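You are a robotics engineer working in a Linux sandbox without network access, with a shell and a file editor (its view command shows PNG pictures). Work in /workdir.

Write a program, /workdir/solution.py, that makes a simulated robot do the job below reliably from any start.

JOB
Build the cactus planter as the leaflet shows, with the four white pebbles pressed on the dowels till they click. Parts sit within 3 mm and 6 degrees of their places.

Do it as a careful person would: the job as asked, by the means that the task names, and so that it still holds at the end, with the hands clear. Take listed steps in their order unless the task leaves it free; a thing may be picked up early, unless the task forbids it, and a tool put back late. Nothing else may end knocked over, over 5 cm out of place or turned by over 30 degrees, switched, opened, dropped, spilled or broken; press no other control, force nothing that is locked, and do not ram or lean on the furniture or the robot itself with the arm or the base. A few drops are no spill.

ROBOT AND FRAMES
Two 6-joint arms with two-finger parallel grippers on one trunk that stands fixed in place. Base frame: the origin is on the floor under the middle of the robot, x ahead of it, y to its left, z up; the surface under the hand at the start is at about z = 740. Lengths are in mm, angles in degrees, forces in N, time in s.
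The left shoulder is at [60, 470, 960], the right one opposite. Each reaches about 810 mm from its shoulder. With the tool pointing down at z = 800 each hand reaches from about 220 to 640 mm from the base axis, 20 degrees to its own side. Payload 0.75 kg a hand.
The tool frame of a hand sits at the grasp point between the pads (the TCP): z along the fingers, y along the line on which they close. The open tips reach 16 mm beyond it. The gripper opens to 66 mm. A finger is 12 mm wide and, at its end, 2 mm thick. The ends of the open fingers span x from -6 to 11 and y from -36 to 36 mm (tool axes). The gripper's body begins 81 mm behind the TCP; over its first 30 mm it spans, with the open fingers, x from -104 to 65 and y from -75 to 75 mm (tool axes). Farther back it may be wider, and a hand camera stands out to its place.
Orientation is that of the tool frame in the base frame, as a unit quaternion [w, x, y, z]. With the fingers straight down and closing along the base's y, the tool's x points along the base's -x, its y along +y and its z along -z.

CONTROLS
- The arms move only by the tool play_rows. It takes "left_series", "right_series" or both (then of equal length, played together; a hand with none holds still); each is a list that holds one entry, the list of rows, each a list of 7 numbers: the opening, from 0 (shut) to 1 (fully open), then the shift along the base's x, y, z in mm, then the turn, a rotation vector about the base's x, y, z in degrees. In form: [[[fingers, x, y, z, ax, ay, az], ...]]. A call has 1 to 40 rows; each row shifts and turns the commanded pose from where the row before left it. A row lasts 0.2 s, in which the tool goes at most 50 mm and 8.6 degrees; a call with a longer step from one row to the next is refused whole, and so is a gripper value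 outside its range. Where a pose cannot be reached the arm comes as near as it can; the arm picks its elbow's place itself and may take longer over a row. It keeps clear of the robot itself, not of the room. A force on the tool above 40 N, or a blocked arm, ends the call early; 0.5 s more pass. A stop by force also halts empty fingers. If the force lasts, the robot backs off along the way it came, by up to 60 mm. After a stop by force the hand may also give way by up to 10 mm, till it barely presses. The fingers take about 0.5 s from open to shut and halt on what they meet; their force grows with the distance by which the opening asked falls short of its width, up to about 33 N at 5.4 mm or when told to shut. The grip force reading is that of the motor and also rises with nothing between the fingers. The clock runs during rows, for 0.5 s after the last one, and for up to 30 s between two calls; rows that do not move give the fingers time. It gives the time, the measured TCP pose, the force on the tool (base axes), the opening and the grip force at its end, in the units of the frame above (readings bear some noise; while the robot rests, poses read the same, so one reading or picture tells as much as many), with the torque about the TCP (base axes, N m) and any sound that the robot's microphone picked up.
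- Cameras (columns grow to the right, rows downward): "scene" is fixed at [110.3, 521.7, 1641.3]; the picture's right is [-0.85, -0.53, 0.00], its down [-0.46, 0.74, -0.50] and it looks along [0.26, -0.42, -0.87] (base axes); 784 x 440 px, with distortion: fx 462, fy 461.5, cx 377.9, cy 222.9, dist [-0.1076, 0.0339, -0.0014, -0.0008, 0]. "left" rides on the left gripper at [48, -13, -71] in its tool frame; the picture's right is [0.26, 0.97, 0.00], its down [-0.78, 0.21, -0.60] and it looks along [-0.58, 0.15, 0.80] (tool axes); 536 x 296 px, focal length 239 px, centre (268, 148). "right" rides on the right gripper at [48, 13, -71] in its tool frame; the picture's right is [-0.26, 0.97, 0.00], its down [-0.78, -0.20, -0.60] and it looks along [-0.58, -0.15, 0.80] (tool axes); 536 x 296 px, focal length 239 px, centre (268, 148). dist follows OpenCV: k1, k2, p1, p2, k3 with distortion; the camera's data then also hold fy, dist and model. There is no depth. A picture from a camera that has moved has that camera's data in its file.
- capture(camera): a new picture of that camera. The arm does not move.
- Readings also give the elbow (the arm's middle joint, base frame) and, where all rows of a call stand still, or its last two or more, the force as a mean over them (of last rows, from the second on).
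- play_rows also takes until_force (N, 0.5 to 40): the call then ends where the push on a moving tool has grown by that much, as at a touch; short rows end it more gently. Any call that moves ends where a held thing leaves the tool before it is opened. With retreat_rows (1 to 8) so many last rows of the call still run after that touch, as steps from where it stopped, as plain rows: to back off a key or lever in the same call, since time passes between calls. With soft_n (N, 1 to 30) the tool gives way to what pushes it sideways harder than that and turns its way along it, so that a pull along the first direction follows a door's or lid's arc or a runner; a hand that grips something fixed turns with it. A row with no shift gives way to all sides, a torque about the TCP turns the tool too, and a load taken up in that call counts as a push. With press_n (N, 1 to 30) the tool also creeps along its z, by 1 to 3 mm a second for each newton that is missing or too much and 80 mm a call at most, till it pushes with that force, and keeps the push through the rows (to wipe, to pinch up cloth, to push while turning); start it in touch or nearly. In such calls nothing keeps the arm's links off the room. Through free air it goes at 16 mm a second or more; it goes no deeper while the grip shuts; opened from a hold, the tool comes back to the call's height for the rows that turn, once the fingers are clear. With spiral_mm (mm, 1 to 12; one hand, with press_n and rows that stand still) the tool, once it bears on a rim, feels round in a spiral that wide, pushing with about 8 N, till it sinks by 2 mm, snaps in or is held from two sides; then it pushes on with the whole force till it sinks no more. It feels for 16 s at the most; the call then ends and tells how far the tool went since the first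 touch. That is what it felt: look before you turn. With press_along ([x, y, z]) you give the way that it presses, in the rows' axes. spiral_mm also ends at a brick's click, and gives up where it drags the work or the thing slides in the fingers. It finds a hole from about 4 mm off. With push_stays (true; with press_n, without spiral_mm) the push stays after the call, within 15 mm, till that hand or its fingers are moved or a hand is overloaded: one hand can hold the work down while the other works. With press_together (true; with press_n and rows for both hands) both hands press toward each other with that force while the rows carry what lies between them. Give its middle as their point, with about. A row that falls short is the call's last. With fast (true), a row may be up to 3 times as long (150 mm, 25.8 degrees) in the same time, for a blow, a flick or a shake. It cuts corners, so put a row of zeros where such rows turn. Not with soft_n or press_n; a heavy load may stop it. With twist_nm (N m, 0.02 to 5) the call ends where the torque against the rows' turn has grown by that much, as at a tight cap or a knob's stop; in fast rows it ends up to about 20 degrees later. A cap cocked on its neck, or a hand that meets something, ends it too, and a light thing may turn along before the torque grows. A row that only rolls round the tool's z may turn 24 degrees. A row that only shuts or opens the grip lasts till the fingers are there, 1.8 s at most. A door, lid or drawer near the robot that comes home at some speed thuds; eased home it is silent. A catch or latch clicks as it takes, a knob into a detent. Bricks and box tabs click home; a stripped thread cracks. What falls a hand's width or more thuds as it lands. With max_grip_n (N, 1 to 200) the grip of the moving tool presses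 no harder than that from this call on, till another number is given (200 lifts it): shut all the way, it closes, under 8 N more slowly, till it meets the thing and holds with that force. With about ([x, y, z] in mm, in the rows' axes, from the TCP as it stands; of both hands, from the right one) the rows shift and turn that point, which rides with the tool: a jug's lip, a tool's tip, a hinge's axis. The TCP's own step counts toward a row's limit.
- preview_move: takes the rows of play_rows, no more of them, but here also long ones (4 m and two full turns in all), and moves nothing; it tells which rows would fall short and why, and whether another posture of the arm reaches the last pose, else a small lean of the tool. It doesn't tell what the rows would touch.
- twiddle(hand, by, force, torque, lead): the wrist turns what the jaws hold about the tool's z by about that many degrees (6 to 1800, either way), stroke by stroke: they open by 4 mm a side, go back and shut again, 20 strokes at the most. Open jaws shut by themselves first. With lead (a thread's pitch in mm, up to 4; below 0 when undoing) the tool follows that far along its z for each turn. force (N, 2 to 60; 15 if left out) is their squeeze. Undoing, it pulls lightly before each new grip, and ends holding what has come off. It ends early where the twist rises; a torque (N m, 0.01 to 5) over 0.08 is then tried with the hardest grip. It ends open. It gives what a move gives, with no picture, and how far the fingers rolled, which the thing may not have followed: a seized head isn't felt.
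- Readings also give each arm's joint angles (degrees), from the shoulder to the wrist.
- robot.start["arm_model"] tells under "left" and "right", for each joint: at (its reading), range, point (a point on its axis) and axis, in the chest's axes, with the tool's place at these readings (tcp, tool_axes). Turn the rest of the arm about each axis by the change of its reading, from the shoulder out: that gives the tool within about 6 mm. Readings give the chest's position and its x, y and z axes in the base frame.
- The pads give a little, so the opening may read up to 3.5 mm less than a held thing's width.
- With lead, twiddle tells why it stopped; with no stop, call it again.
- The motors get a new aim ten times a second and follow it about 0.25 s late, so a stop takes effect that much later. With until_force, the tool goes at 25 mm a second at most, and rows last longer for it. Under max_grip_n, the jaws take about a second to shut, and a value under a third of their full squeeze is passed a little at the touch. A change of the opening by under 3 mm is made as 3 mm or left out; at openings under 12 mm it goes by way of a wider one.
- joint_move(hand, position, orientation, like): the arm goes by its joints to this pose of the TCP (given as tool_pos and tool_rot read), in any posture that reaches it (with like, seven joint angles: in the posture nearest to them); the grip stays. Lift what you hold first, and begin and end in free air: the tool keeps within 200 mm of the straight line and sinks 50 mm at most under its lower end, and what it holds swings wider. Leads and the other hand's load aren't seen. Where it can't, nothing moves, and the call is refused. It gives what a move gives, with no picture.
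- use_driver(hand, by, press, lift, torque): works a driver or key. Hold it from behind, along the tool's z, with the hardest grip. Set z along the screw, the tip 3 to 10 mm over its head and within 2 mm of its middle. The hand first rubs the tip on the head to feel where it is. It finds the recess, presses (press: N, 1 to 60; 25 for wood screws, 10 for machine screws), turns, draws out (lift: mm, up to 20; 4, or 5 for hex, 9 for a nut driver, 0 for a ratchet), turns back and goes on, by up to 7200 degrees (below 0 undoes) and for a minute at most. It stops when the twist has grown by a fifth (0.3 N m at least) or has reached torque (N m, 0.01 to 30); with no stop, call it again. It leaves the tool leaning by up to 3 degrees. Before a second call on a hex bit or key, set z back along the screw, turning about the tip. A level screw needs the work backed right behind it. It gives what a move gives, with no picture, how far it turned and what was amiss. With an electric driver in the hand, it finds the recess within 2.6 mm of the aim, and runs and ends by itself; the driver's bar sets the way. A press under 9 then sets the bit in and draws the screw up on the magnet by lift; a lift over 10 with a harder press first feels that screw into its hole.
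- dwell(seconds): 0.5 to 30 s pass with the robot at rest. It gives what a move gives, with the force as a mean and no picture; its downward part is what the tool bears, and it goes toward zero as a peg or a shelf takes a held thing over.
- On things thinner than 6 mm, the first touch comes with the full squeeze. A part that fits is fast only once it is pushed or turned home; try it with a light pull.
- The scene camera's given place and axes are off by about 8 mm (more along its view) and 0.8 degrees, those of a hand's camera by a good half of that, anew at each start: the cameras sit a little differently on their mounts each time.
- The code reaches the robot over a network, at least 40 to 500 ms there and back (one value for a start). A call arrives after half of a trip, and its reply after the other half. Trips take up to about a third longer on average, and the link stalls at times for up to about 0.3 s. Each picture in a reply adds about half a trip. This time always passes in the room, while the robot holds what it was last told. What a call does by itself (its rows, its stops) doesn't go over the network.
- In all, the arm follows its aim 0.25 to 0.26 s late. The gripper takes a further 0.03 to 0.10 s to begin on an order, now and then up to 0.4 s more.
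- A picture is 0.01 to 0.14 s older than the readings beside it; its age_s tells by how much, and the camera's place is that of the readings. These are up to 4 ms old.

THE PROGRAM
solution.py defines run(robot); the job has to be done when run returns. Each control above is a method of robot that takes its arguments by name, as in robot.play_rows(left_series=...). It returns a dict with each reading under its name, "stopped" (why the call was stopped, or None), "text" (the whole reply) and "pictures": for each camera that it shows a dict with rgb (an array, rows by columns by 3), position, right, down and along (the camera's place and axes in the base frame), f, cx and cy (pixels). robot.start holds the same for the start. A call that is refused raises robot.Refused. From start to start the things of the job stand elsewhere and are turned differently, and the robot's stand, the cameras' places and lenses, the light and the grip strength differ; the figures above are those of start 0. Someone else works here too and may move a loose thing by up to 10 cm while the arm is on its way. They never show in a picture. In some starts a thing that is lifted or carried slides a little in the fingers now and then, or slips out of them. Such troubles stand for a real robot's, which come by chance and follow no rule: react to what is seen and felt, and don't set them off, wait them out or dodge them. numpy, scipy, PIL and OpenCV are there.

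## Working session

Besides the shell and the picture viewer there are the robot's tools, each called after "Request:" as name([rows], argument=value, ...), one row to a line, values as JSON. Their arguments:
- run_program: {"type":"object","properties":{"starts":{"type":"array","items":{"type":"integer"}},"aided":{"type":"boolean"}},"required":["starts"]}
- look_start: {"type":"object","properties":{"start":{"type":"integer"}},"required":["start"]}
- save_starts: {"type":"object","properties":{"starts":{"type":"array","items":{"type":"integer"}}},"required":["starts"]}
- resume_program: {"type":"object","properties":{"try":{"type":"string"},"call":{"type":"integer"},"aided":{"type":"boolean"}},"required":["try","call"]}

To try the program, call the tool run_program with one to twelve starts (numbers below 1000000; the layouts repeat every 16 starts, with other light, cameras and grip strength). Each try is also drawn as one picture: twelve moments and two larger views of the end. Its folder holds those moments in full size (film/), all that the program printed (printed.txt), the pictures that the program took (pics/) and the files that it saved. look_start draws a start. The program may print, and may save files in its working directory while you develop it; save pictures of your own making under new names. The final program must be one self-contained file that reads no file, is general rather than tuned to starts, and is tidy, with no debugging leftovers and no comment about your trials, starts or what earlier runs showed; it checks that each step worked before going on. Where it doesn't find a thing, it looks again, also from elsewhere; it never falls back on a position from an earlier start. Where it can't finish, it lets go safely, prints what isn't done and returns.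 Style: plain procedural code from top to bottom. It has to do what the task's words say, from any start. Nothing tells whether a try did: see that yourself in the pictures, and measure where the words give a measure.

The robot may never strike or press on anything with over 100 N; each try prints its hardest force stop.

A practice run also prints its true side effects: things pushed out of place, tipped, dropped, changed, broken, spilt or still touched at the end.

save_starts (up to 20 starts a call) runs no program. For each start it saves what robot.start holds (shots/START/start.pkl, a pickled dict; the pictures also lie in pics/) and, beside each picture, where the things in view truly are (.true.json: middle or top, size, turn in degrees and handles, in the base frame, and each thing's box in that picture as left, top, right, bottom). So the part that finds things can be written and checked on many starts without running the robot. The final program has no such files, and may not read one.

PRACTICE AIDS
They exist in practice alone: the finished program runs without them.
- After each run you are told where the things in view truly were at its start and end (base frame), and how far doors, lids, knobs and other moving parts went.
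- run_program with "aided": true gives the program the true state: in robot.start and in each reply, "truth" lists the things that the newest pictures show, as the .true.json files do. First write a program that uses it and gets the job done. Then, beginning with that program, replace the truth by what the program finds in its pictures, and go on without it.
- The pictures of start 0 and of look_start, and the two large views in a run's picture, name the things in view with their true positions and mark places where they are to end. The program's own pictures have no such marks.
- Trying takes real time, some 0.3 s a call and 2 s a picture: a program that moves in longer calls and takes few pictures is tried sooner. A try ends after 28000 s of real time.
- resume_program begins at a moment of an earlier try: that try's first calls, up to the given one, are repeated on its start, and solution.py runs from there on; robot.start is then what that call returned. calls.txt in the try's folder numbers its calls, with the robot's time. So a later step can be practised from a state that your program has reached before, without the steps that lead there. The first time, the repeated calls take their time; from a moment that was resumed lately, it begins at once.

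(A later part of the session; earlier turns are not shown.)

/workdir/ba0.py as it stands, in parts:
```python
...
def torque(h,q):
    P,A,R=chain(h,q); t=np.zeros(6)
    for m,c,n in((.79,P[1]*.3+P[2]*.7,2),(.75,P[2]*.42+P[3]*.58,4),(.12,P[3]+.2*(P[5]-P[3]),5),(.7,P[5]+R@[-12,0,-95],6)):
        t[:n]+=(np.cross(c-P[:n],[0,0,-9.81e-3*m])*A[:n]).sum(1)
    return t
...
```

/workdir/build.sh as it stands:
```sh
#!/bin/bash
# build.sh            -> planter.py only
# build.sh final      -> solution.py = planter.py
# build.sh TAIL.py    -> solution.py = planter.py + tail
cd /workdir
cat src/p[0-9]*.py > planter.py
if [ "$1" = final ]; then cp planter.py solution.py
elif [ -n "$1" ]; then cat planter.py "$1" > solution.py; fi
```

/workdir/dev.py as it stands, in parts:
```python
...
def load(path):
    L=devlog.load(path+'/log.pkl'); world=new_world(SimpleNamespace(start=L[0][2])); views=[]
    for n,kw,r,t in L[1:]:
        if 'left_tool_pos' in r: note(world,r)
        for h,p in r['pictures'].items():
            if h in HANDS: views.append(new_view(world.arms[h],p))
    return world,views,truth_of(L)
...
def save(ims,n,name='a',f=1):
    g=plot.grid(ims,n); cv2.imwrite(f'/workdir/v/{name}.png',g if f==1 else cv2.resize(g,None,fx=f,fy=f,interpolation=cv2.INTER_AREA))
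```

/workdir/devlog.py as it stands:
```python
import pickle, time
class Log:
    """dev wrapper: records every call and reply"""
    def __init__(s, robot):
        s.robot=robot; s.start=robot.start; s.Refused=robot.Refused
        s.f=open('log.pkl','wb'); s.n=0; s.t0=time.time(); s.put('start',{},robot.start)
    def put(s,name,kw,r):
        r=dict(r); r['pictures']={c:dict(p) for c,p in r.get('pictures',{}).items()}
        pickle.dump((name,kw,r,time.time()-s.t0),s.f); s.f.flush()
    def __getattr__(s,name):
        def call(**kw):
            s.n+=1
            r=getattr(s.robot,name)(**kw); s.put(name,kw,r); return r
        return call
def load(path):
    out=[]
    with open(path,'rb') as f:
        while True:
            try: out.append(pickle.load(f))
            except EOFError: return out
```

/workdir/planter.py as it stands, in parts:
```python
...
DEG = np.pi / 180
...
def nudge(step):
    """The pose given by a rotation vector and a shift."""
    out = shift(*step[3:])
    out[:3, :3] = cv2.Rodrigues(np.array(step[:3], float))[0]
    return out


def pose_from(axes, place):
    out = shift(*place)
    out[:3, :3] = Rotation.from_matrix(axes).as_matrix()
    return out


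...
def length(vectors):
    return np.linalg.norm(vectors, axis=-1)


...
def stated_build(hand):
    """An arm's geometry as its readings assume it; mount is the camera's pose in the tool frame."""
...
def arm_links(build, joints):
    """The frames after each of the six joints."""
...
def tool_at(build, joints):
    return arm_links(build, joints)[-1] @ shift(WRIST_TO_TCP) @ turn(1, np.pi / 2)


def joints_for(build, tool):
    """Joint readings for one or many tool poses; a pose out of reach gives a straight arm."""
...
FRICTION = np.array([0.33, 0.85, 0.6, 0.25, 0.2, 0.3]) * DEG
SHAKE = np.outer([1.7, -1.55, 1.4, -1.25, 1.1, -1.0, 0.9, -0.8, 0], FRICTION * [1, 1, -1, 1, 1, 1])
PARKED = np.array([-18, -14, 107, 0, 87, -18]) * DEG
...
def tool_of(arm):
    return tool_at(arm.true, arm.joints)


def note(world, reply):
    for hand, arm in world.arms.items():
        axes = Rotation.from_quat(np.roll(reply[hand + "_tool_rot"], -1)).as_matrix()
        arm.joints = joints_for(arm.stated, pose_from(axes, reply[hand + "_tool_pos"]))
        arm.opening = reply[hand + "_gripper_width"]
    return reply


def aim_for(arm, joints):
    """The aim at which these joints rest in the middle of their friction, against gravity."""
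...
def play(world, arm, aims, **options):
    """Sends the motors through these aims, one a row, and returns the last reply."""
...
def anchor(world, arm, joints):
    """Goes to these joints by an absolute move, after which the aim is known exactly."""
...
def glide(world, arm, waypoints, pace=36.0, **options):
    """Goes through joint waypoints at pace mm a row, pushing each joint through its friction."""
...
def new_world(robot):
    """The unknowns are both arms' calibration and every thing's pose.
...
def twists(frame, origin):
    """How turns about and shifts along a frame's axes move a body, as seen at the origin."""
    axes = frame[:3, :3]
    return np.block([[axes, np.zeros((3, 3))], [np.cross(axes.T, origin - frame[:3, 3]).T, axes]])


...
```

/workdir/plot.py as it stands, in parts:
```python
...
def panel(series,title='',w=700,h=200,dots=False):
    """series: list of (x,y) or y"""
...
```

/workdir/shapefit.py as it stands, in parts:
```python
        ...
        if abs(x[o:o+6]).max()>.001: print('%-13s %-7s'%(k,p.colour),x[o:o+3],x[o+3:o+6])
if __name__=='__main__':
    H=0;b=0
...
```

```bash
cd /workdir && cat > pics.py <<'EOF'
from dev import *
import sys
def pics(path,first=0,last=None,cams=('left','right','scene')):
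    out=[]
    for i,(n,kw,r,t) in enumerate(devlog.load(path+'/log.pkl')):
        if i<first or last and i>last: continue
        for c,p in r['pictures'].items():
            if c in cams:
                im=np.ascontiguousarray(np.array(p['rgb'],np.uint8)[...,::-1])
                if c=='scene': im=im[60:356,100:636].copy()
                cv2.putText(im,'%d %s'%(i,c),(3,14),0,.5,(0,255,255)); out.append(im)
    return out
if __name__=='__main__':
    a=sys.argv; ims=pics(glob.glob('runs/'+a[1])[0],int(a[2]),int(a[3])); print(len(ims)); save(ims[::int(a[5]) if len(a)>5 else 1],int(a[4]),f=min(1,1500/536/int(a[4])))
EOF
python pics.py 009_start36 63 200 4; cat > t.py <<'EOF'
from dev import *
def trace(path,h,first=0):
    L=devlog.load(path+'/log.pkl'); b=stated_build(h); out=[]
    for i,(n,kw,r,t) in enumerate(L):
        if n=='joint_move' and kw['hand']==h: cmd=pose_from(Rotation.from_quat(np.roll(kw['orientation'],-1)).as_matrix(),kw['position'])
        if n=='play_rows' and h+'_series' in kw:
            for row in kw[h+'_series'][0]:
                p=cmd[:3,3]+row[1:4]; cmd=nudge(np.r_[np.array(row[4:])*DEG,0,0,0])@cmd; cmd[:3,3]=p
            q=joints_for(b,pose_from(Rotation.from_quat(np.roll(r[h+'_tool_rot'],-1)).as_matrix(),r[h+'_tool_pos']))
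            if i>=first: out.append((i,len(kw[h+'_series'][0]),r['time'],q/DEG,joints_for(b,cmd)/DEG))
    return out
if __name__=='__main__':
  T=trace('runs/009_start40','right',66)
  for (i,n,t,q,a),(_,_,t0,q0,a0) in list(zip(T[1:],T))[:13]: print(i,n,round(t-t0,1),'daim',a-a0,'dq',q-q0,'aim-q',a-q)
EOF
python t.py
```

```text
14
67 9 2.5 daim [ 0.  0.  0.  0.  0. -0.] dq [ 0.02  0.29  0.44  0.17 -0.54  0.04] aim-q [-0.   -1.71 -0.5  -0.09  0.15  0.07]
68 9 2.4 daim [-0.    0.    0.04 -0.08  0.11  0.04] dq [ 0.02 -0.08 -0.14 -0.21  0.39 -0.12] aim-q [-0.02 -1.62 -0.31  0.04 -0.13  0.24]
69 9 2.5 daim [-0.01  0.05  0.13  0.05 -0.12  0.12] dq [ 0.04  0.04  0.64  0.07 -0.37  0.2 ] aim-q [-0.07 -1.62 -0.83  0.01  0.12  0.16]
70 9 2.5 daim [-0.04  0.02 -0.26  0.01  0.1  -0.  ] dq [-0.01  0.11 -0.12 -0.02 -0.09 -0.01] aim-q [-0.1  -1.7  -0.96  0.04  0.31  0.16]
72 7 2.2 daim [-0.03  2.07  1.41  0.05 -3.57 -0.09] dq [-0.04  2.07  1.4   0.24 -3.86 -0.01] aim-q [-0.1  -1.71 -0.95 -0.15  0.6   0.08]
73 2 1.0 daim [-0.    1.09  0.64 -0.17 -0.73 -0.25] dq [ 0.01  0.38 -0.21 -0.07  0.08  0.03] aim-q [-0.11 -0.99 -0.11 -0.25 -0.21 -0.21]
74 2 1.0 daim [-0.26  0.28  0.33 -0.1  -0.59 -0.14] dq [-0.1   0.01  0.4  -0.31 -0.79 -0.15] aim-q [-0.28 -0.73 -0.17 -0.05  0.   -0.19]
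75 2 1.0 daim [ 0.53  0.44 -0.68  0.49  0.19  0.36] dq [-0.01  0.17 -0.14  0.17  0.17 -0.06] aim-q [ 0.26 -0.46 -0.71  0.26  0.02  0.23]
76 2 1.0 daim [ 0.08  0.27  0.48  0.03 -0.18  0.24] dq [0.09 0.7  0.25 0.13 0.19 0.06] aim-q [ 0.26 -0.9  -0.49  0.17 -0.35  0.41]
77 2 1.0 daim [-0.34 -1.92 -0.96 -0.43 -0.38 -0.24] dq [-0.05 -0.42 -0.28  0.01 -0.94 -0.  ] aim-q [-0.04 -2.4  -1.16 -0.28  0.21  0.17]
79 3 1.6 daim [0. 0. 0. 0. 0. 0.] dq [ 0.05 -0.1   0.   -0.19 -0.22 -0.04] aim-q [-0.08 -2.3  -1.17 -0.09  0.44  0.22]
81 5 1.8 daim [ 0.   -0.15  0.2   0.19  1.68  0.03] dq [ 0.05 -0.68 -0.26  0.25  1.7   0.11] aim-q [-0.13 -1.77 -0.71 -0.14  0.42  0.13]
84 6 2.2 daim [ 0.   -1.13 -0.65 -0.02  1.79  0.05] dq [ 0.01 -1.26 -0.32 -0.33  1.97  0.24] aim-q [-0.15 -1.64 -1.05  0.17  0.24 -0.06]
```

View /workdir/v/a.png

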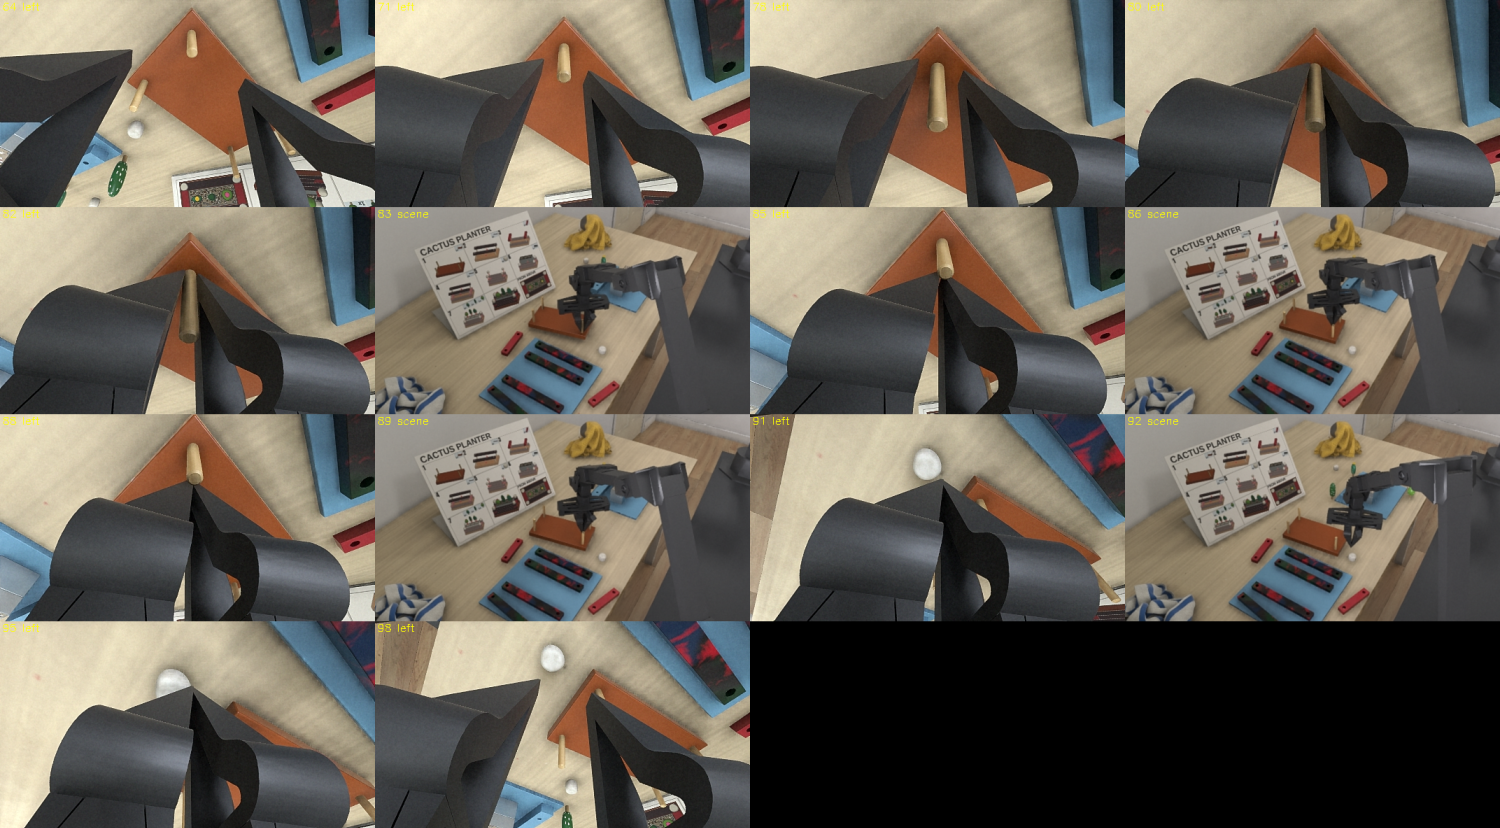

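```bash
cd /workdir && cat > tail_exp.py <<'EOF'

def run(robot):
    import sys,pickle; sys.path.insert(0,'/workdir'); import devlog
    robot=devlog.Log(robot)
    world=new_world(robot); arm=world.arms['right']; out=[]
    for a in world.arms.values():
        anchor(world,a,a.joints-np.array([0,5,0,0,0,0])*DEG); glide(world,a,[PARKED])
    q=np.array([45,42,50,4,85,-11])*DEG
    glide(world,arm,[q])
    def rec(tag,r): out.append((tag,r['time'],arm.joints/DEG,arm.aim/DEG,r['right_ft_force']))
    for k in range(5): rec('zero',play(world,arm,[arm.aim]))
    for k in range(3): rec('dwell',note(world,robot.dwell(seconds=3)))
    a0=aim_for(arm,q)
    for k in range(5):
        rec('shake',play(world,arm,a0+SHAKE)); rec('zero',play(world,arm,[arm.aim]))
    # all joints slow triangle
    for f in np.r_[np.arange(1,13),np.arange(11,-13,-1),np.arange(-11,1)]:
        rec('tri',play(world,arm,[a0+FRICTION*f/4]))
    for f in np.r_[np.arange(1,7),np.arange(5,-7,-1),np.arange(-5,1)]:
        rec('tri3',play(world,arm,[a0+FRICTION*f/2]*4)); rec('dw',note(world,robot.dwell(seconds=1)))
    pickle.dump(out,open('out.pkl','wb'))
EOF
./build.sh tail_exp.py
```

```text
(no output)
```

Request:
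run_program(starts=[40])

```text
start 40: the program ran to its end; ended at 158 s after 119 calls; force stops 0; side effects: none; picture: runs/010_start40/film.png
truly, at the start (base frame, mm): planter base middle [560.0, -17.0, 774.0], turned -73.0 degrees; long slat middle [482.0, 158.0, 754.0], turned 8.0 degrees; long slat middle [475.0, 209.0, 754.0], turned 8.0 degrees; long slat middle [460.0, 312.0, 754.0], turned 8.0 degrees; long slat middle [453.0, 364.0, 754.0], turned 8.0 degrees; short slat middle [374.0, 55.0, 746.0], turned -26.0 degrees; short slat middle [484.0, 510.0, 746.0], turned -151.0 degrees; gravel bed middle [457.0, -275.0, 774.0], turned -90.0 degrees; round pebble cactus middle [563.0, -342.0, 773.0], turned -7.0 degrees; tall pebble cactus middle [337.0, -361.0, 775.0], turned -113.0 degrees; flat pebble cactus middle [592.0, -277.0, 771.0], turned -126.0 degrees; pebble finial middle [364.0, -23.0, 750.0], turned -42.0 degrees; pebble finial middle [621.0, -174.0, 750.0], turned 74.0 degrees; pebble finial middle [377.0, -506.0, 750.0], turned -91.0 degrees; pebble finial middle [446.0, -464.0, 750.0], turned -45.0 degrees; slat board middle [467.0, 261.0, 744.0], turned -82.0 degrees
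truly, at the end (base frame, mm): planter base middle [560.0, -17.0, 774.0], turned -73.0 degrees; long slat middle [482.0, 158.0, 754.0], turned 8.0 degrees; long slat middle [475.0, 209.0, 754.0], turned 8.0 degrees; long slat middle [460.0, 312.0, 754.0], turned 8.0 degrees; long slat middle [453.0, 364.0, 754.0], turned 8.0 degrees; short slat middle [374.0, 55.0, 746.0], turned -26.0 degrees; short slat middle [484.0, 510.0, 746.0], turned -151.0 degrees; gravel bed middle [457.0, -275.0, 774.0], turned -90.0 degrees; round pebble cactus middle [563.0, -342.0, 773.0], turned -7.0 degrees; tall pebble cactus middle [337.0, -361.0, 775.0], turned -113.0 degrees; flat pebble cactus middle [592.0, -277.0, 771.0], turned -126.0 degrees; pebble finial middle [364.0, -23.0, 750.0], turned -42.0 degrees; pebble finial middle [621.0, -174.0, 750.0], turned 74.0 degrees; pebble finial middle [377.0, -506.0, 750.0], turned -91.0 degrees; pebble finial middle [446.0, -464.0, 750.0], turned -45.0 degrees; cactus board middle [460.0, -275.0, 753.0], turned -90.0 degrees
```

```bash
cd /workdir && cat > t2.py <<'EOF'
from dev import *
o=pickle.load(open('runs/010_start40/out.pkl','rb'))
t=np.array([x[1] for x in o]);Q=np.array([x[2] for x in o]);A=np.array([x[3] for x in o])
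save([plot.panel([(t,Q[:,j]),(t,A[:,j])],'j%d'%j,780,260) for j in range(6)],2)
EOF
python t2.py
```

```text
(no output)
```

View /workdir/v/a.png

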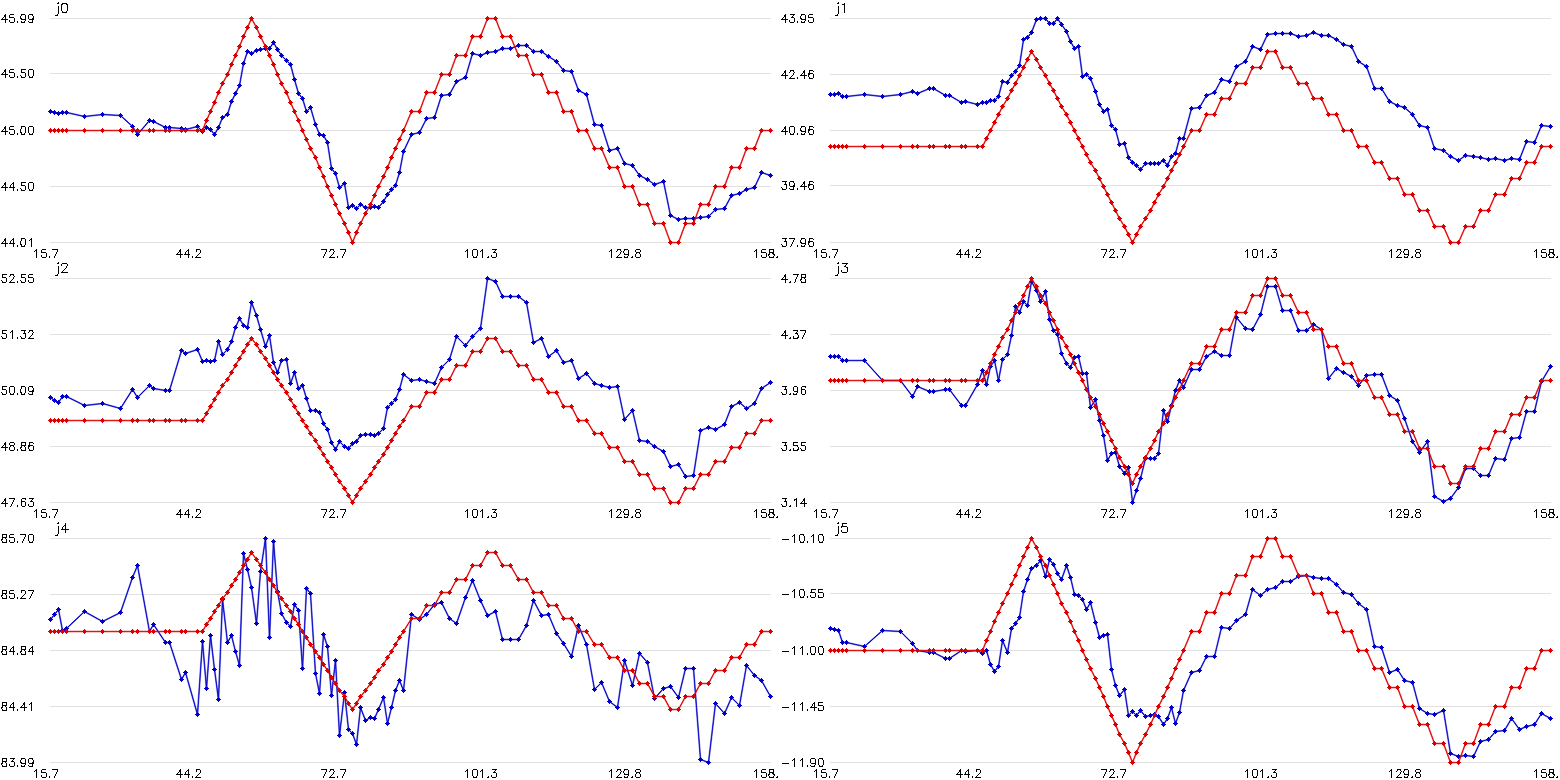

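```bash
cd /workdir && cat > t2.py <<'EOF'
from dev import *
o=pickle.load(open('runs/010_start40/out.pkl','rb')); L=devlog.load('runs/010_start40/log.pkl')[-len(o):]
t=np.array([x[1] for x in o]);Q=np.array([x[2] for x in o]);A=np.array([x[3] for x in o])
R=np.array([np.delete(r['right_joint angles'],2) for n,kw,r,_ in L]); print((Q-R).std(0),(Q-R).mean(0)); print(L[40][2]['text']); print([k for k in L[40][2]], L[40][2]['right_tool_rot'])
b=stated_build('right'); P=tool_at(b,Q*DEG)[:,:3,3]; PA=tool_at(b,A*DEG)[:,:3,3]; rad=lambda P:length(P[:,:2]-[60,-470])
save([plot.panel([(t,Q[:,j]),(t,A[:,j]),(t,R[:,j])],'j%d'%j,780,260) for j in (2,4)]+[plot.panel([(t,rad(P)),(t,rad(PA))],'r',780,260),plot.panel([(t,P[:,2]),(t,PA[:,2])],'z',780,260),plot.panel([(t,(Q-A)[:,2]),(t,(Q-A)[:,4])],'q-aim j2 j4',780,260),plot.panel([(t,np.array([x[4][k] for x in o])) for k in range(3)],'F',780,260)],2)
EOF
python t2.py
```

```text
[0.03 0.06 0.11 0.06 0.09 0.06] [ 0.   -0.03  0.05  0.   -0.07  0.05]
time: 64.9
left_tool_pos: [331.5, 558.1, 1049.3]
left_tool_rot: [-0.001, 0.001, 1.0, 0.0]
left_ft_force: [-0.2, -0.3, 0.4]
left_ft_torque: [0.01, -0.02, -0.01]
left_gripper_width: 65.9
left_gripper_force: 0.0
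left_joint angles: [-17.9, -13.8, 0.0, 106.9, -0.1, 87.0, -18.1]
left_elbow: [46.8, 465.7, 1266.1]
right_tool_pos: [438.9, -66.0, 921.6]
right_tool_rot: [0.002, -0.466, 0.884, 0.039]
right_ft_force: [2.2, 1.7, -2.6]
right_ft_torque: [-0.05, 0.08, -0.08]
right_gripper_width: 65.9
right_gripper_force: 0.1
right_joint angles: [45.4, 43.1, 0.0, 50.2, 4.1, 85.1, -10.6]
right_elbow: [235.0, -293.0, 1138.0]
right joints allow a turn about the tool's z of: [180.0, -160.0]
chest position: [-0.1, 0.2, 959.9]
chest axes: [[1.0, 0.0, 0.0], [0.0, 1.0, 0.0], [0.0, 0.0, 1.0]]
['stopped', 'text', 'time', 'left_tool_pos', 'left_tool_rot', 'left_ft_force', 'left_ft_torque', 'left_gripper_width', 'left_gripper_force', 'left_joint angles', 'left_elbow', 'right_tool_pos', 'right_tool_rot', 'right_ft_force', 'right_ft_torque', 'right_gripper_width', 'right_gripper_force', 'right_joint angles', 'right_elbow', "right joints allow a turn about the tool's z of", 'chest position', 'chest axes', 'pictures'] [0.002, -0.466, 0.884, 0.039]
```

View /workdir/v/a.png

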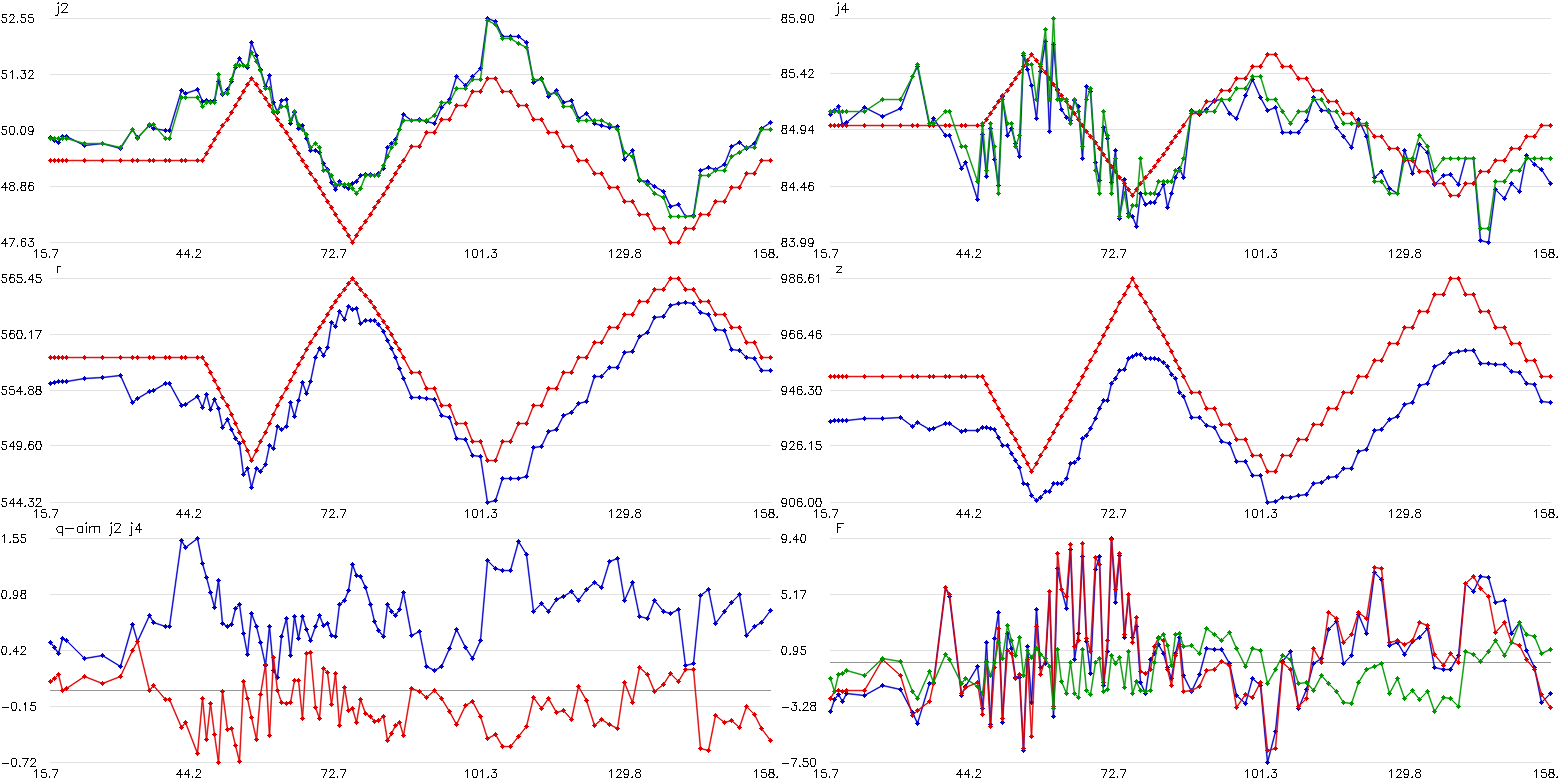

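```bash
cd /workdir && cat >> dev.py <<'EOF'
def jac(build,q):
    L=arm_links(build,q); o=tool_at(build,q)[:3,3]
    return np.array([twists(l,o)[:,ax]*(1 if ax==1 else build.side) for l,ax in zip(L,(2,1,1,0,1,0))]).T
EOF
cat > t2.py <<'EOF'
from dev import *
o=pickle.load(open('runs/010_start40/out.pkl','rb')); L=devlog.load('runs/010_start40/log.pkl')[-len(o):]
t=np.array([x[1] for x in o]);Q=np.array([x[2] for x in o]);A=np.array([x[3] for x in o])
R=np.array([np.delete(r['right_joint angles'],2) for n,kw,r,_ in L]); b=stated_build('right')
Y=np.array([jac(b,q*DEG).T@np.r_[r['right_ft_torque'],np.array(r['right_ft_force'])/1000] for q,(n,kw,r,_) in zip(Q,L)])
X=(Q+R)/2-A
save([plot.panel([(X[:66,j],Y[:66,j]),(X[66:,j],Y[66:,j])],'j%d q-aim vs torque'%j,500,260,True) for j in range(6)]+[plot.panel([(t,Y[:,j]),(t,X[:,j])],'j%d torque(b), q-aim(r)'%j,500,260) for j in range(6)],3)
EOF
python t2.py
```

```text
(no output)
```

View /workdir/v/a.png

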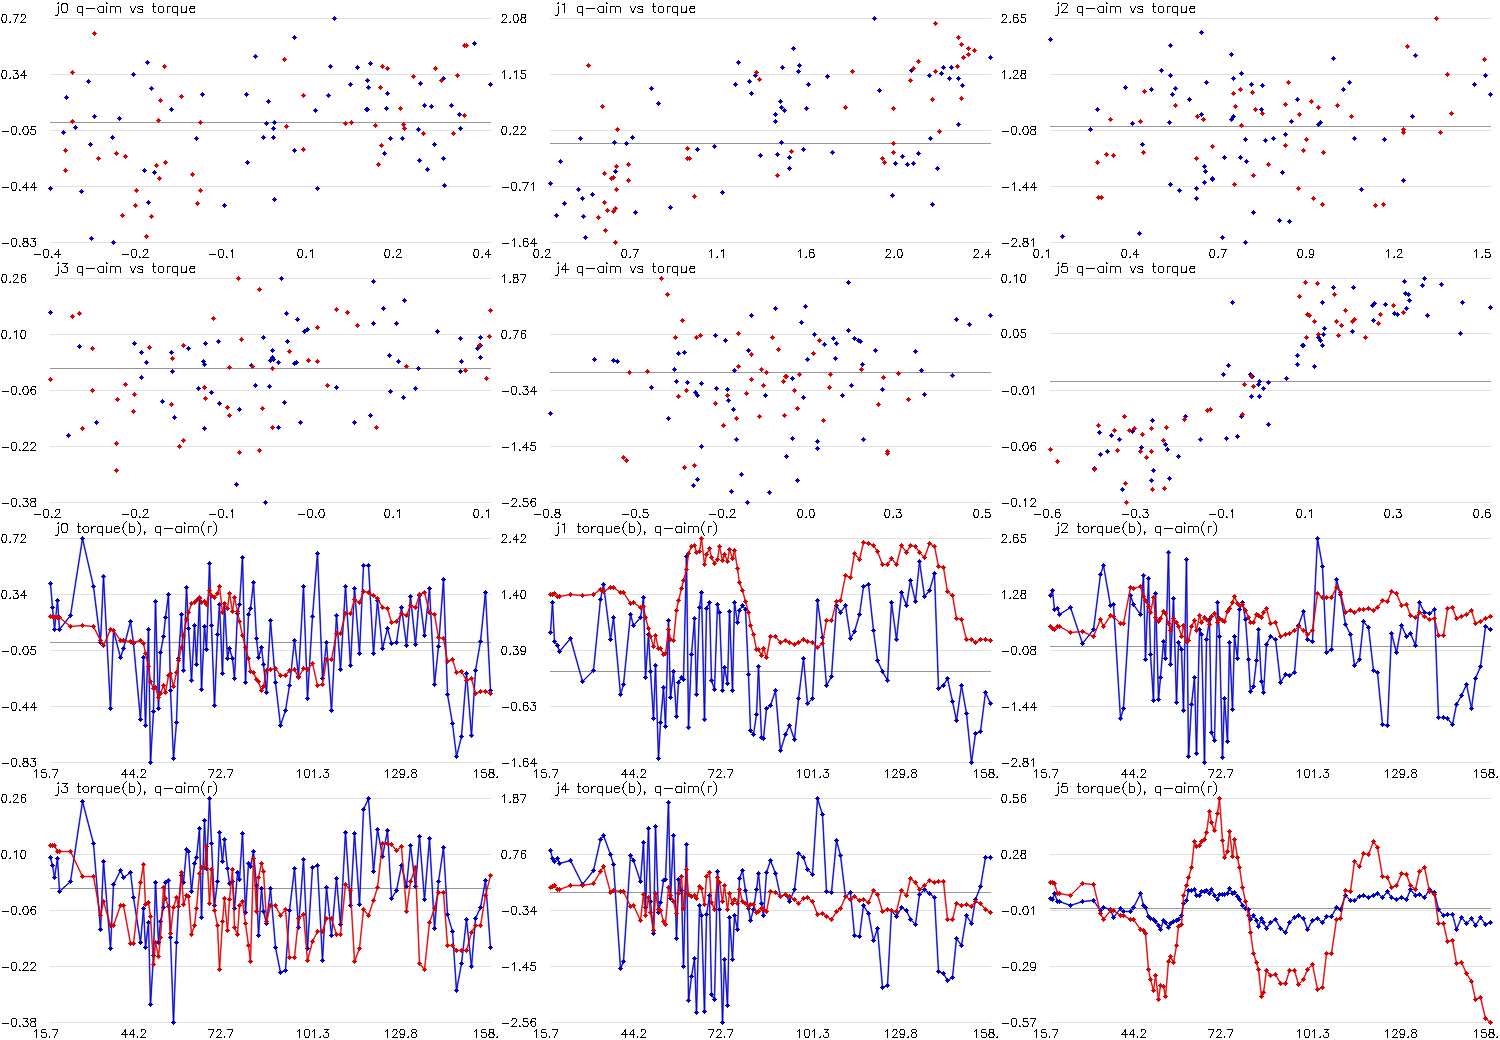

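```bash
cd /workdir && cat > tail_exp.py <<'EOF'

def run(robot):
    import sys,pickle; sys.path.insert(0,'/workdir'); import devlog
    robot=devlog.Log(robot)
    world=new_world(robot); arm=world.arms['right']; out=[]
    mode=int(__import__('os').getcwd()[-1])
    for a in world.arms.values():
        anchor(world,a,a.joints-np.array([0,5,0,0,0,0])*DEG); glide(world,a,[PARKED])
    q=np.array([45,42,50,4,85,-11] if mode%2==0 else [35,22,85,4,72,-11])*DEG
    glide(world,arm,[q])
    def rec(tag,r): out.append((tag,r['time'],arm.joints/DEG,arm.aim/DEG,r['right_ft_force']))
    a0=aim_for(arm,q); rec('shake',play(world,arm,a0+SHAKE))
    def raw(rows,**kw): return note(world,robot.play_rows(right_series=[[[1,*map(float,r)] for r in rows]],**kw))
    Z=[0]*6
    if mode<2:
        for k in range(14): rec('tiny',raw([[0,0,.02*(-1)**k,0,0,0],Z,Z]))
        for k in range(14): rec('roll',raw([[0,0,0,0,0,2*(-1)**k],Z,Z]))
        for k in range(14): rec('z2',raw([[0,0,2*(-1)**k,0,0,0],Z,Z]))
        for k in range(14): rec('z2x8',raw([[0,0,.25*(-1)**k,0,0,0]]*8+[Z]))
        for k in range(14): rec('z20',raw([[0,0,-10*(-1)**k,0,0,0]]*2+[Z]))
        for k in range(14): rec('shake',play(world,arm,a0+SHAKE))
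    else:
        for k in range(12): anchor(world,arm,q); rec('jm',note(world,robot.dwell(seconds=.5)))
        for k in range(12): rec('until',raw([[0,0,-5*(-1)**k,0,0,0]]*4,until_force=30))
        for k in range(12): rec('soft',raw([[0,0,-5*(-1)**k,0,0,0]]*4,soft_n=25))
        for k in range(12): rec('press',raw([Z]*4,press_n=3,press_along=[0,0,(-1)**k])); print(out[-1][1],tool_of(arm)[:3,3].round(1)) if k<4 else 0
    pickle.dump(out,open('out.pkl','wb'))
EOF
./build.sh tail_exp.py; cat > t2.py <<'EOF'
from dev import *
b=stated_build('right'); ims=[]
for s in range(40,44):
    o=pickle.load(open(f'runs/011_start{s}/out.pkl','rb')); Q=np.array([x[2] for x in o]); P=tool_at(b,Q*DEG)[:,:3,3]; r=length(P[:,:2]-[60,-470]); tn=np.arctan2(P[:,1]+470,P[:,0]-60)*r.mean()
    ims+=[plot.panel([r-r[0],tn-tn[0]],'%d radial(b) tangential(r)'%s,520,230),plot.panel([P[:,2]],'z',520,230),plot.panel([Q[:,j]-Q[0,j] for j in (2,4,3)],'j2 j4 j3',520,230)]
save(ims,3)
EOF
```

```text
(no output)
```

Request:
run_program(starts=[40,41,42,43])

```text
start 40: the program ran to its end; ended at 154 s after 90 calls; force stops 0; side effects: none; picture: runs/011_start40/film.png
truly, at the start (base frame, mm): planter base middle [560.0, -17.0, 774.0], turned -73.0 degrees; long slat middle [482.0, 158.0, 754.0], turned 8.0 degrees; long slat middle [475.0, 209.0, 754.0], turned 8.0 degrees; long slat middle [460.0, 312.0, 754.0], turned 8.0 degrees; long slat middle [453.0, 364.0, 754.0], turned 8.0 degrees; short slat middle [374.0, 55.0, 746.0], turned -26.0 degrees; short slat middle [484.0, 510.0, 746.0], turned -151.0 degrees; gravel bed middle [457.0, -275.0, 774.0], turned -90.0 degrees; round pebble cactus middle [563.0, -342.0, 773.0], turned -7.0 degrees; tall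 pebble cactus middle [337.0, -361.0, 775.0], turned -113.0 degrees; flat pebble cactus middle [592.0, -277.0, 771.0], turned -126.0 degrees; pebble finial middle [364.0, -23.0, 750.0], turned -42.0 degrees; pebble finial middle [621.0, -174.0, 750.0], turned 74.0 degrees; pebble finial middle [377.0, -506.0, 750.0], turned -91.0 degrees; pebble finial middle [446.0, -464.0, 750.0], turned -45.0 degrees; slat board middle [467.0, 261.0, 744.0], turned -82.0 degrees
truly, at the end (base frame, mm): planter base middle [560.0, -17.0, 774.0], turned -73.0 degrees; long slat middle [482.0, 158.0, 754.0], turned 8.0 degrees; long slat middle [475.0, 209.0, 754.0], turned 8.0 degrees; long slat middle [460.0, 312.0, 754.0], turned 8.0 degrees; long slat middle [453.0, 364.0, 754.0], turned 8.0 degrees; short slat middle [374.0, 55.0, 746.0], turned -26.0 degrees; short slat middle [484.0, 510.0, 746.0], turned -151.0 degrees; gravel bed middle [457.0, -275.0, 774.0], turned -90.0 degrees; round pebble cactus middle [563.0, -342.0, 773.0], turned -7.0 degrees; tall pebble cactus middle [337.0, -361.0, 775.0], turned -113.0 degrees; flat pebble cactus middle [592.0, -277.0, 771.0], turned -126.0 degrees; pebble finial middle [364.0, -23.0, 750.0], turned -42.0 degrees; pebble finial middle [621.0, -174.0, 750.0], turned 74.0 degrees; pebble finial middle [377.0, -506.0, 750.0], turned -91.0 degrees; pebble finial middle [446.0, -464.0, 750.0], turned -45.0 degrees; cactus board middle [460.0, -275.0, 753.0], turned -90.0 degrees

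start 41: the program ran to its end; ended at 170 s after 90 calls; force stops 0; side effects: none; picture: runs/011_start41/film.png
truly, at the start (base frame, mm): planter base middle [464.0, -14.0, 774.0], turned 70.0 degrees; long slat middle [459.0, 167.0, 754.0], turned -2.0 degrees; long slat middle [460.0, 219.0, 754.0], turned -2.0 degrees; long slat middle [463.0, 323.0, 754.0], turned -2.0 degrees; long slat middle [498.0, 382.0, 754.0], turned 4.0 degrees; short slat middle [337.0, -11.0, 746.0], turned -103.0 degrees; short slat middle [390.0, 278.0, 754.0], turned 3.0 degrees; gravel bed middle [456.0, -275.0, 774.0], turned -90.0 degrees; round pebble cactus middle [304.0, -415.0, 765.0], turned 84.0 degrees; tall pebble cactus middle [609.0, -73.0, 775.0], turned -44.0 degrees; flat pebble cactus middle [396.0, -206.0, 779.0], turned 9.0 degrees; pebble finial middle [678.0, -349.0, 750.0], turned -54.0 degrees; pebble finial middle [311.0, -217.0, 750.0], turned -39.0 degrees; pebble finial middle [309.0, -346.0, 750.0], turned -157.0 degrees; pebble finial middle [353.0, -437.0, 750.0], turned 20.0 degrees; slat board middle [462.0, 271.0, 744.0], turned -92.0 degrees
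truly, at the end (base frame, mm): planter base middle [464.0, -14.0, 774.0], turned 70.0 degrees; long slat middle [459.0, 167.0, 754.0], turned -2.0 degrees; long slat middle [460.0, 219.0, 754.0], turned -2.0 degrees; long slat middle [463.0, 323.0, 754.0], turned -2.0 degrees; long slat middle [498.0, 382.0, 754.0], turned 4.0 degrees; short slat middle [337.0, -11.0, 746.0], turned -103.0 degrees; short slat middle [390.0, 278.0, 754.0], turned 3.0 degrees; gravel bed middle [456.0, -275.0, 774.0], turned -90.0 degrees; round pebble cactus middle [304.0, -415.0, 765.0], turned 84.0 degrees; tall pebble cactus middle [609.0, -73.0, 775.0], turned -44.0 degrees; flat pebble cactus middle [396.0, -206.0, 779.0], turned 9.0 degrees; pebble finial middle [678.0, -349.0, 750.0], turned -54.0 degrees; pebble finial middle [311.0, -217.0, 750.0], turned -39.0 degrees; pebble finial middle [309.0, -346.0, 750.0], turned -157.0 degrees; pebble finial middle [353.0, -437.0, 750.0], turned 20.0 degrees; cactus board middle [459.0, -275.0, 753.0], turned -90.0 degrees

start 42: the program ran to its end; ended at 99 s after 66 calls; force stops 0; side effects: none; picture: runs/011_start42/film.png
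truly, at the start (base frame, mm): planter base middle [522.0, -24.0, 774.0], turned -91.0 degrees; long slat middle [469.0, 135.0, 754.0], turned 0.0 degrees; long slat middle [463.0, 223.0, 754.0], turned 173.0 degrees; long slat middle [471.0, 291.0, 754.0], turned 0.0 degrees; long slat middle [439.0, 358.0, 754.0], turned -167.0 degrees; short slat middle [394.0, 67.0, 746.0], turned 167.0 degrees; short slat middle [638.0, 110.0, 746.0], turned 83.0 degrees; gravel bed middle [483.0, -282.0, 774.0], turned -95.0 degrees; round pebble cactus middle [566.0, -435.0, 765.0], turned 179.0 degrees; tall pebble cactus middle [330.0, -342.0, 775.0], turned 16.0 degrees; flat pebble cactus middle [300.0, -258.0, 771.0], turned 36.0 degrees; pebble finial middle [628.0, -70.0, 750.0], turned 140.0 degrees; pebble finial middle [342.0, -72.0, 750.0], turned -11.0 degrees; pebble finial middle [534.0, -147.0, 751.0], turned 9.0 degrees; pebble finial middle [435.0, -10.0, 750.0], turned 178.0 degrees; slat board middle [470.0, 239.0, 744.0], turned -90.0 degrees
truly, at the end (base frame, mm): planter base middle [522.0, -24.0, 774.0], turned -91.0 degrees; long slat middle [469.0, 135.0, 754.0], turned 0.0 degrees; long slat middle [463.0, 223.0, 754.0], turned 173.0 degrees; long slat middle [471.0, 291.0, 754.0], turned 0.0 degrees; long slat middle [439.0, 358.0, 754.0], turned -167.0 degrees; short slat middle [394.0, 67.0, 746.0], turned 167.0 degrees; short slat middle [638.0, 110.0, 746.0], turned 83.0 degrees; gravel bed middle [483.0, -282.0, 774.0], turned -95.0 degrees; round pebble cactus middle [566.0, -435.0, 765.0], turned 179.0 degrees; tall pebble cactus middle [330.0, -342.0, 775.0], turned 16.0 degrees; flat pebble cactus middle [300.0, -258.0, 771.0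], turned 36.0 degrees; pebble finial middle [628.0, -70.0, 750.0], turned 140.0 degrees; pebble finial middle [342.0, -72.0, 750.0], turned -11.0 degrees; pebble finial middle [534.0, -147.0, 751.0], turned 9.0 degrees; pebble finial middle [435.0, -10.0, 750.0], turned 178.0 degrees; cactus board middle [486.0, -282.0, 753.0], turned -95.0 degrees
81.4 [440.7 -68.5 944.1]
82.9 [442.3 -67.1 938.6]
84.4 [440.8 -68.7 943.9]
86.0 [442.  -67.5 937.1]

start 43: the program ran to its end; ended at 93 s after 66 calls; force stops 0; side effects: none; picture: runs/011_start43/film.png
truly, at the start (base frame, mm): planter base middle [562.0, -104.0, 774.0], turned 0.0 degrees; long slat middle [447.0, 68.0, 754.0], turned -2.0 degrees; long slat middle [448.0, 120.0, 754.0], turned -2.0 degrees; long slat middle [452.0, 224.0, 754.0], turned -2.0 degrees; long slat middle [454.0, 276.0, 754.0], turned -2.0 degrees; short slat middle [654.0, 82.0, 746.0], turned 114.0 degrees; short slat middle [425.0, -163.0, 746.0], turned -98.0 degrees; gravel bed middle [462.0, -317.0, 774.0], turned -94.0 degrees; round pebble cactus middle [382.0, -539.0, 765.0], turned 4.0 degrees; tall pebble cactus middle [418.0, -12.0, 775.0], turned 97.0 degrees; flat pebble cactus middle [292.0, -346.0, 771.0], turned 175.0 degrees; pebble finial middle [606.0, -295.0, 750.0], turned 60.0 degrees; pebble finial middle [351.0, -30.0, 750.0], turned -143.0 degrees; pebble finial middle [296.0, -402.0, 750.0], turned -176.0 degrees; pebble finial middle [626.0, -518.0, 750.0], turned -69.0 degrees; cactus board middle [439.0, -364.0, 753.0], turned -86.0 degrees
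truly, at the end (base frame, mm): planter base middle [562.0, -104.0, 774.0], turned 0.0 degrees; long slat middle [447.0, 68.0, 754.0], turned -2.0 degrees; long slat middle [448.0, 120.0, 754.0], turned -2.0 degrees; long slat middle [452.0, 224.0, 754.0], turned -2.0 degrees; long slat middle [454.0, 276.0, 754.0], turned -2.0 degrees; short slat middle [654.0, 82.0, 746.0], turned 114.0 degrees; short slat middle [425.0, -163.0, 746.0], turned -98.0 degrees; gravel bed middle [462.0, -317.0, 774.0], turned -94.0 degrees; round pebble cactus middle [382.0, -539.0, 765.0], turned 4.0 degrees; tall pebble cactus middle [418.0, -12.0, 775.0], turned 97.0 degrees; flat pebble cactus middle [292.0, -346.0, 771.0], turned 175.0 degrees; pebble finial middle [606.0, -295.0, 750.0], turned 60.0 degrees; pebble finial middle [351.0, -30.0, 750.0], turned -143.0 degrees; pebble finial middle [296.0, -402.0, 750.0], turned -176.0 degrees; pebble finial middle [626.0, -518.0, 750.0], turned -69.0 degrees; cactus board middle [439.0, -364.0, 753.0], turned -86.0 degrees
76.7 [ 425.6 -197.9  928.8]
78.1 [ 428.9 -196.1  929.2]
79.5 [ 425.9 -197.8  929.4]
81.0 [ 429.1 -195.7  929.2]
```

```bash
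cd /workdir && python t2.py
```

```text
(no output)
```

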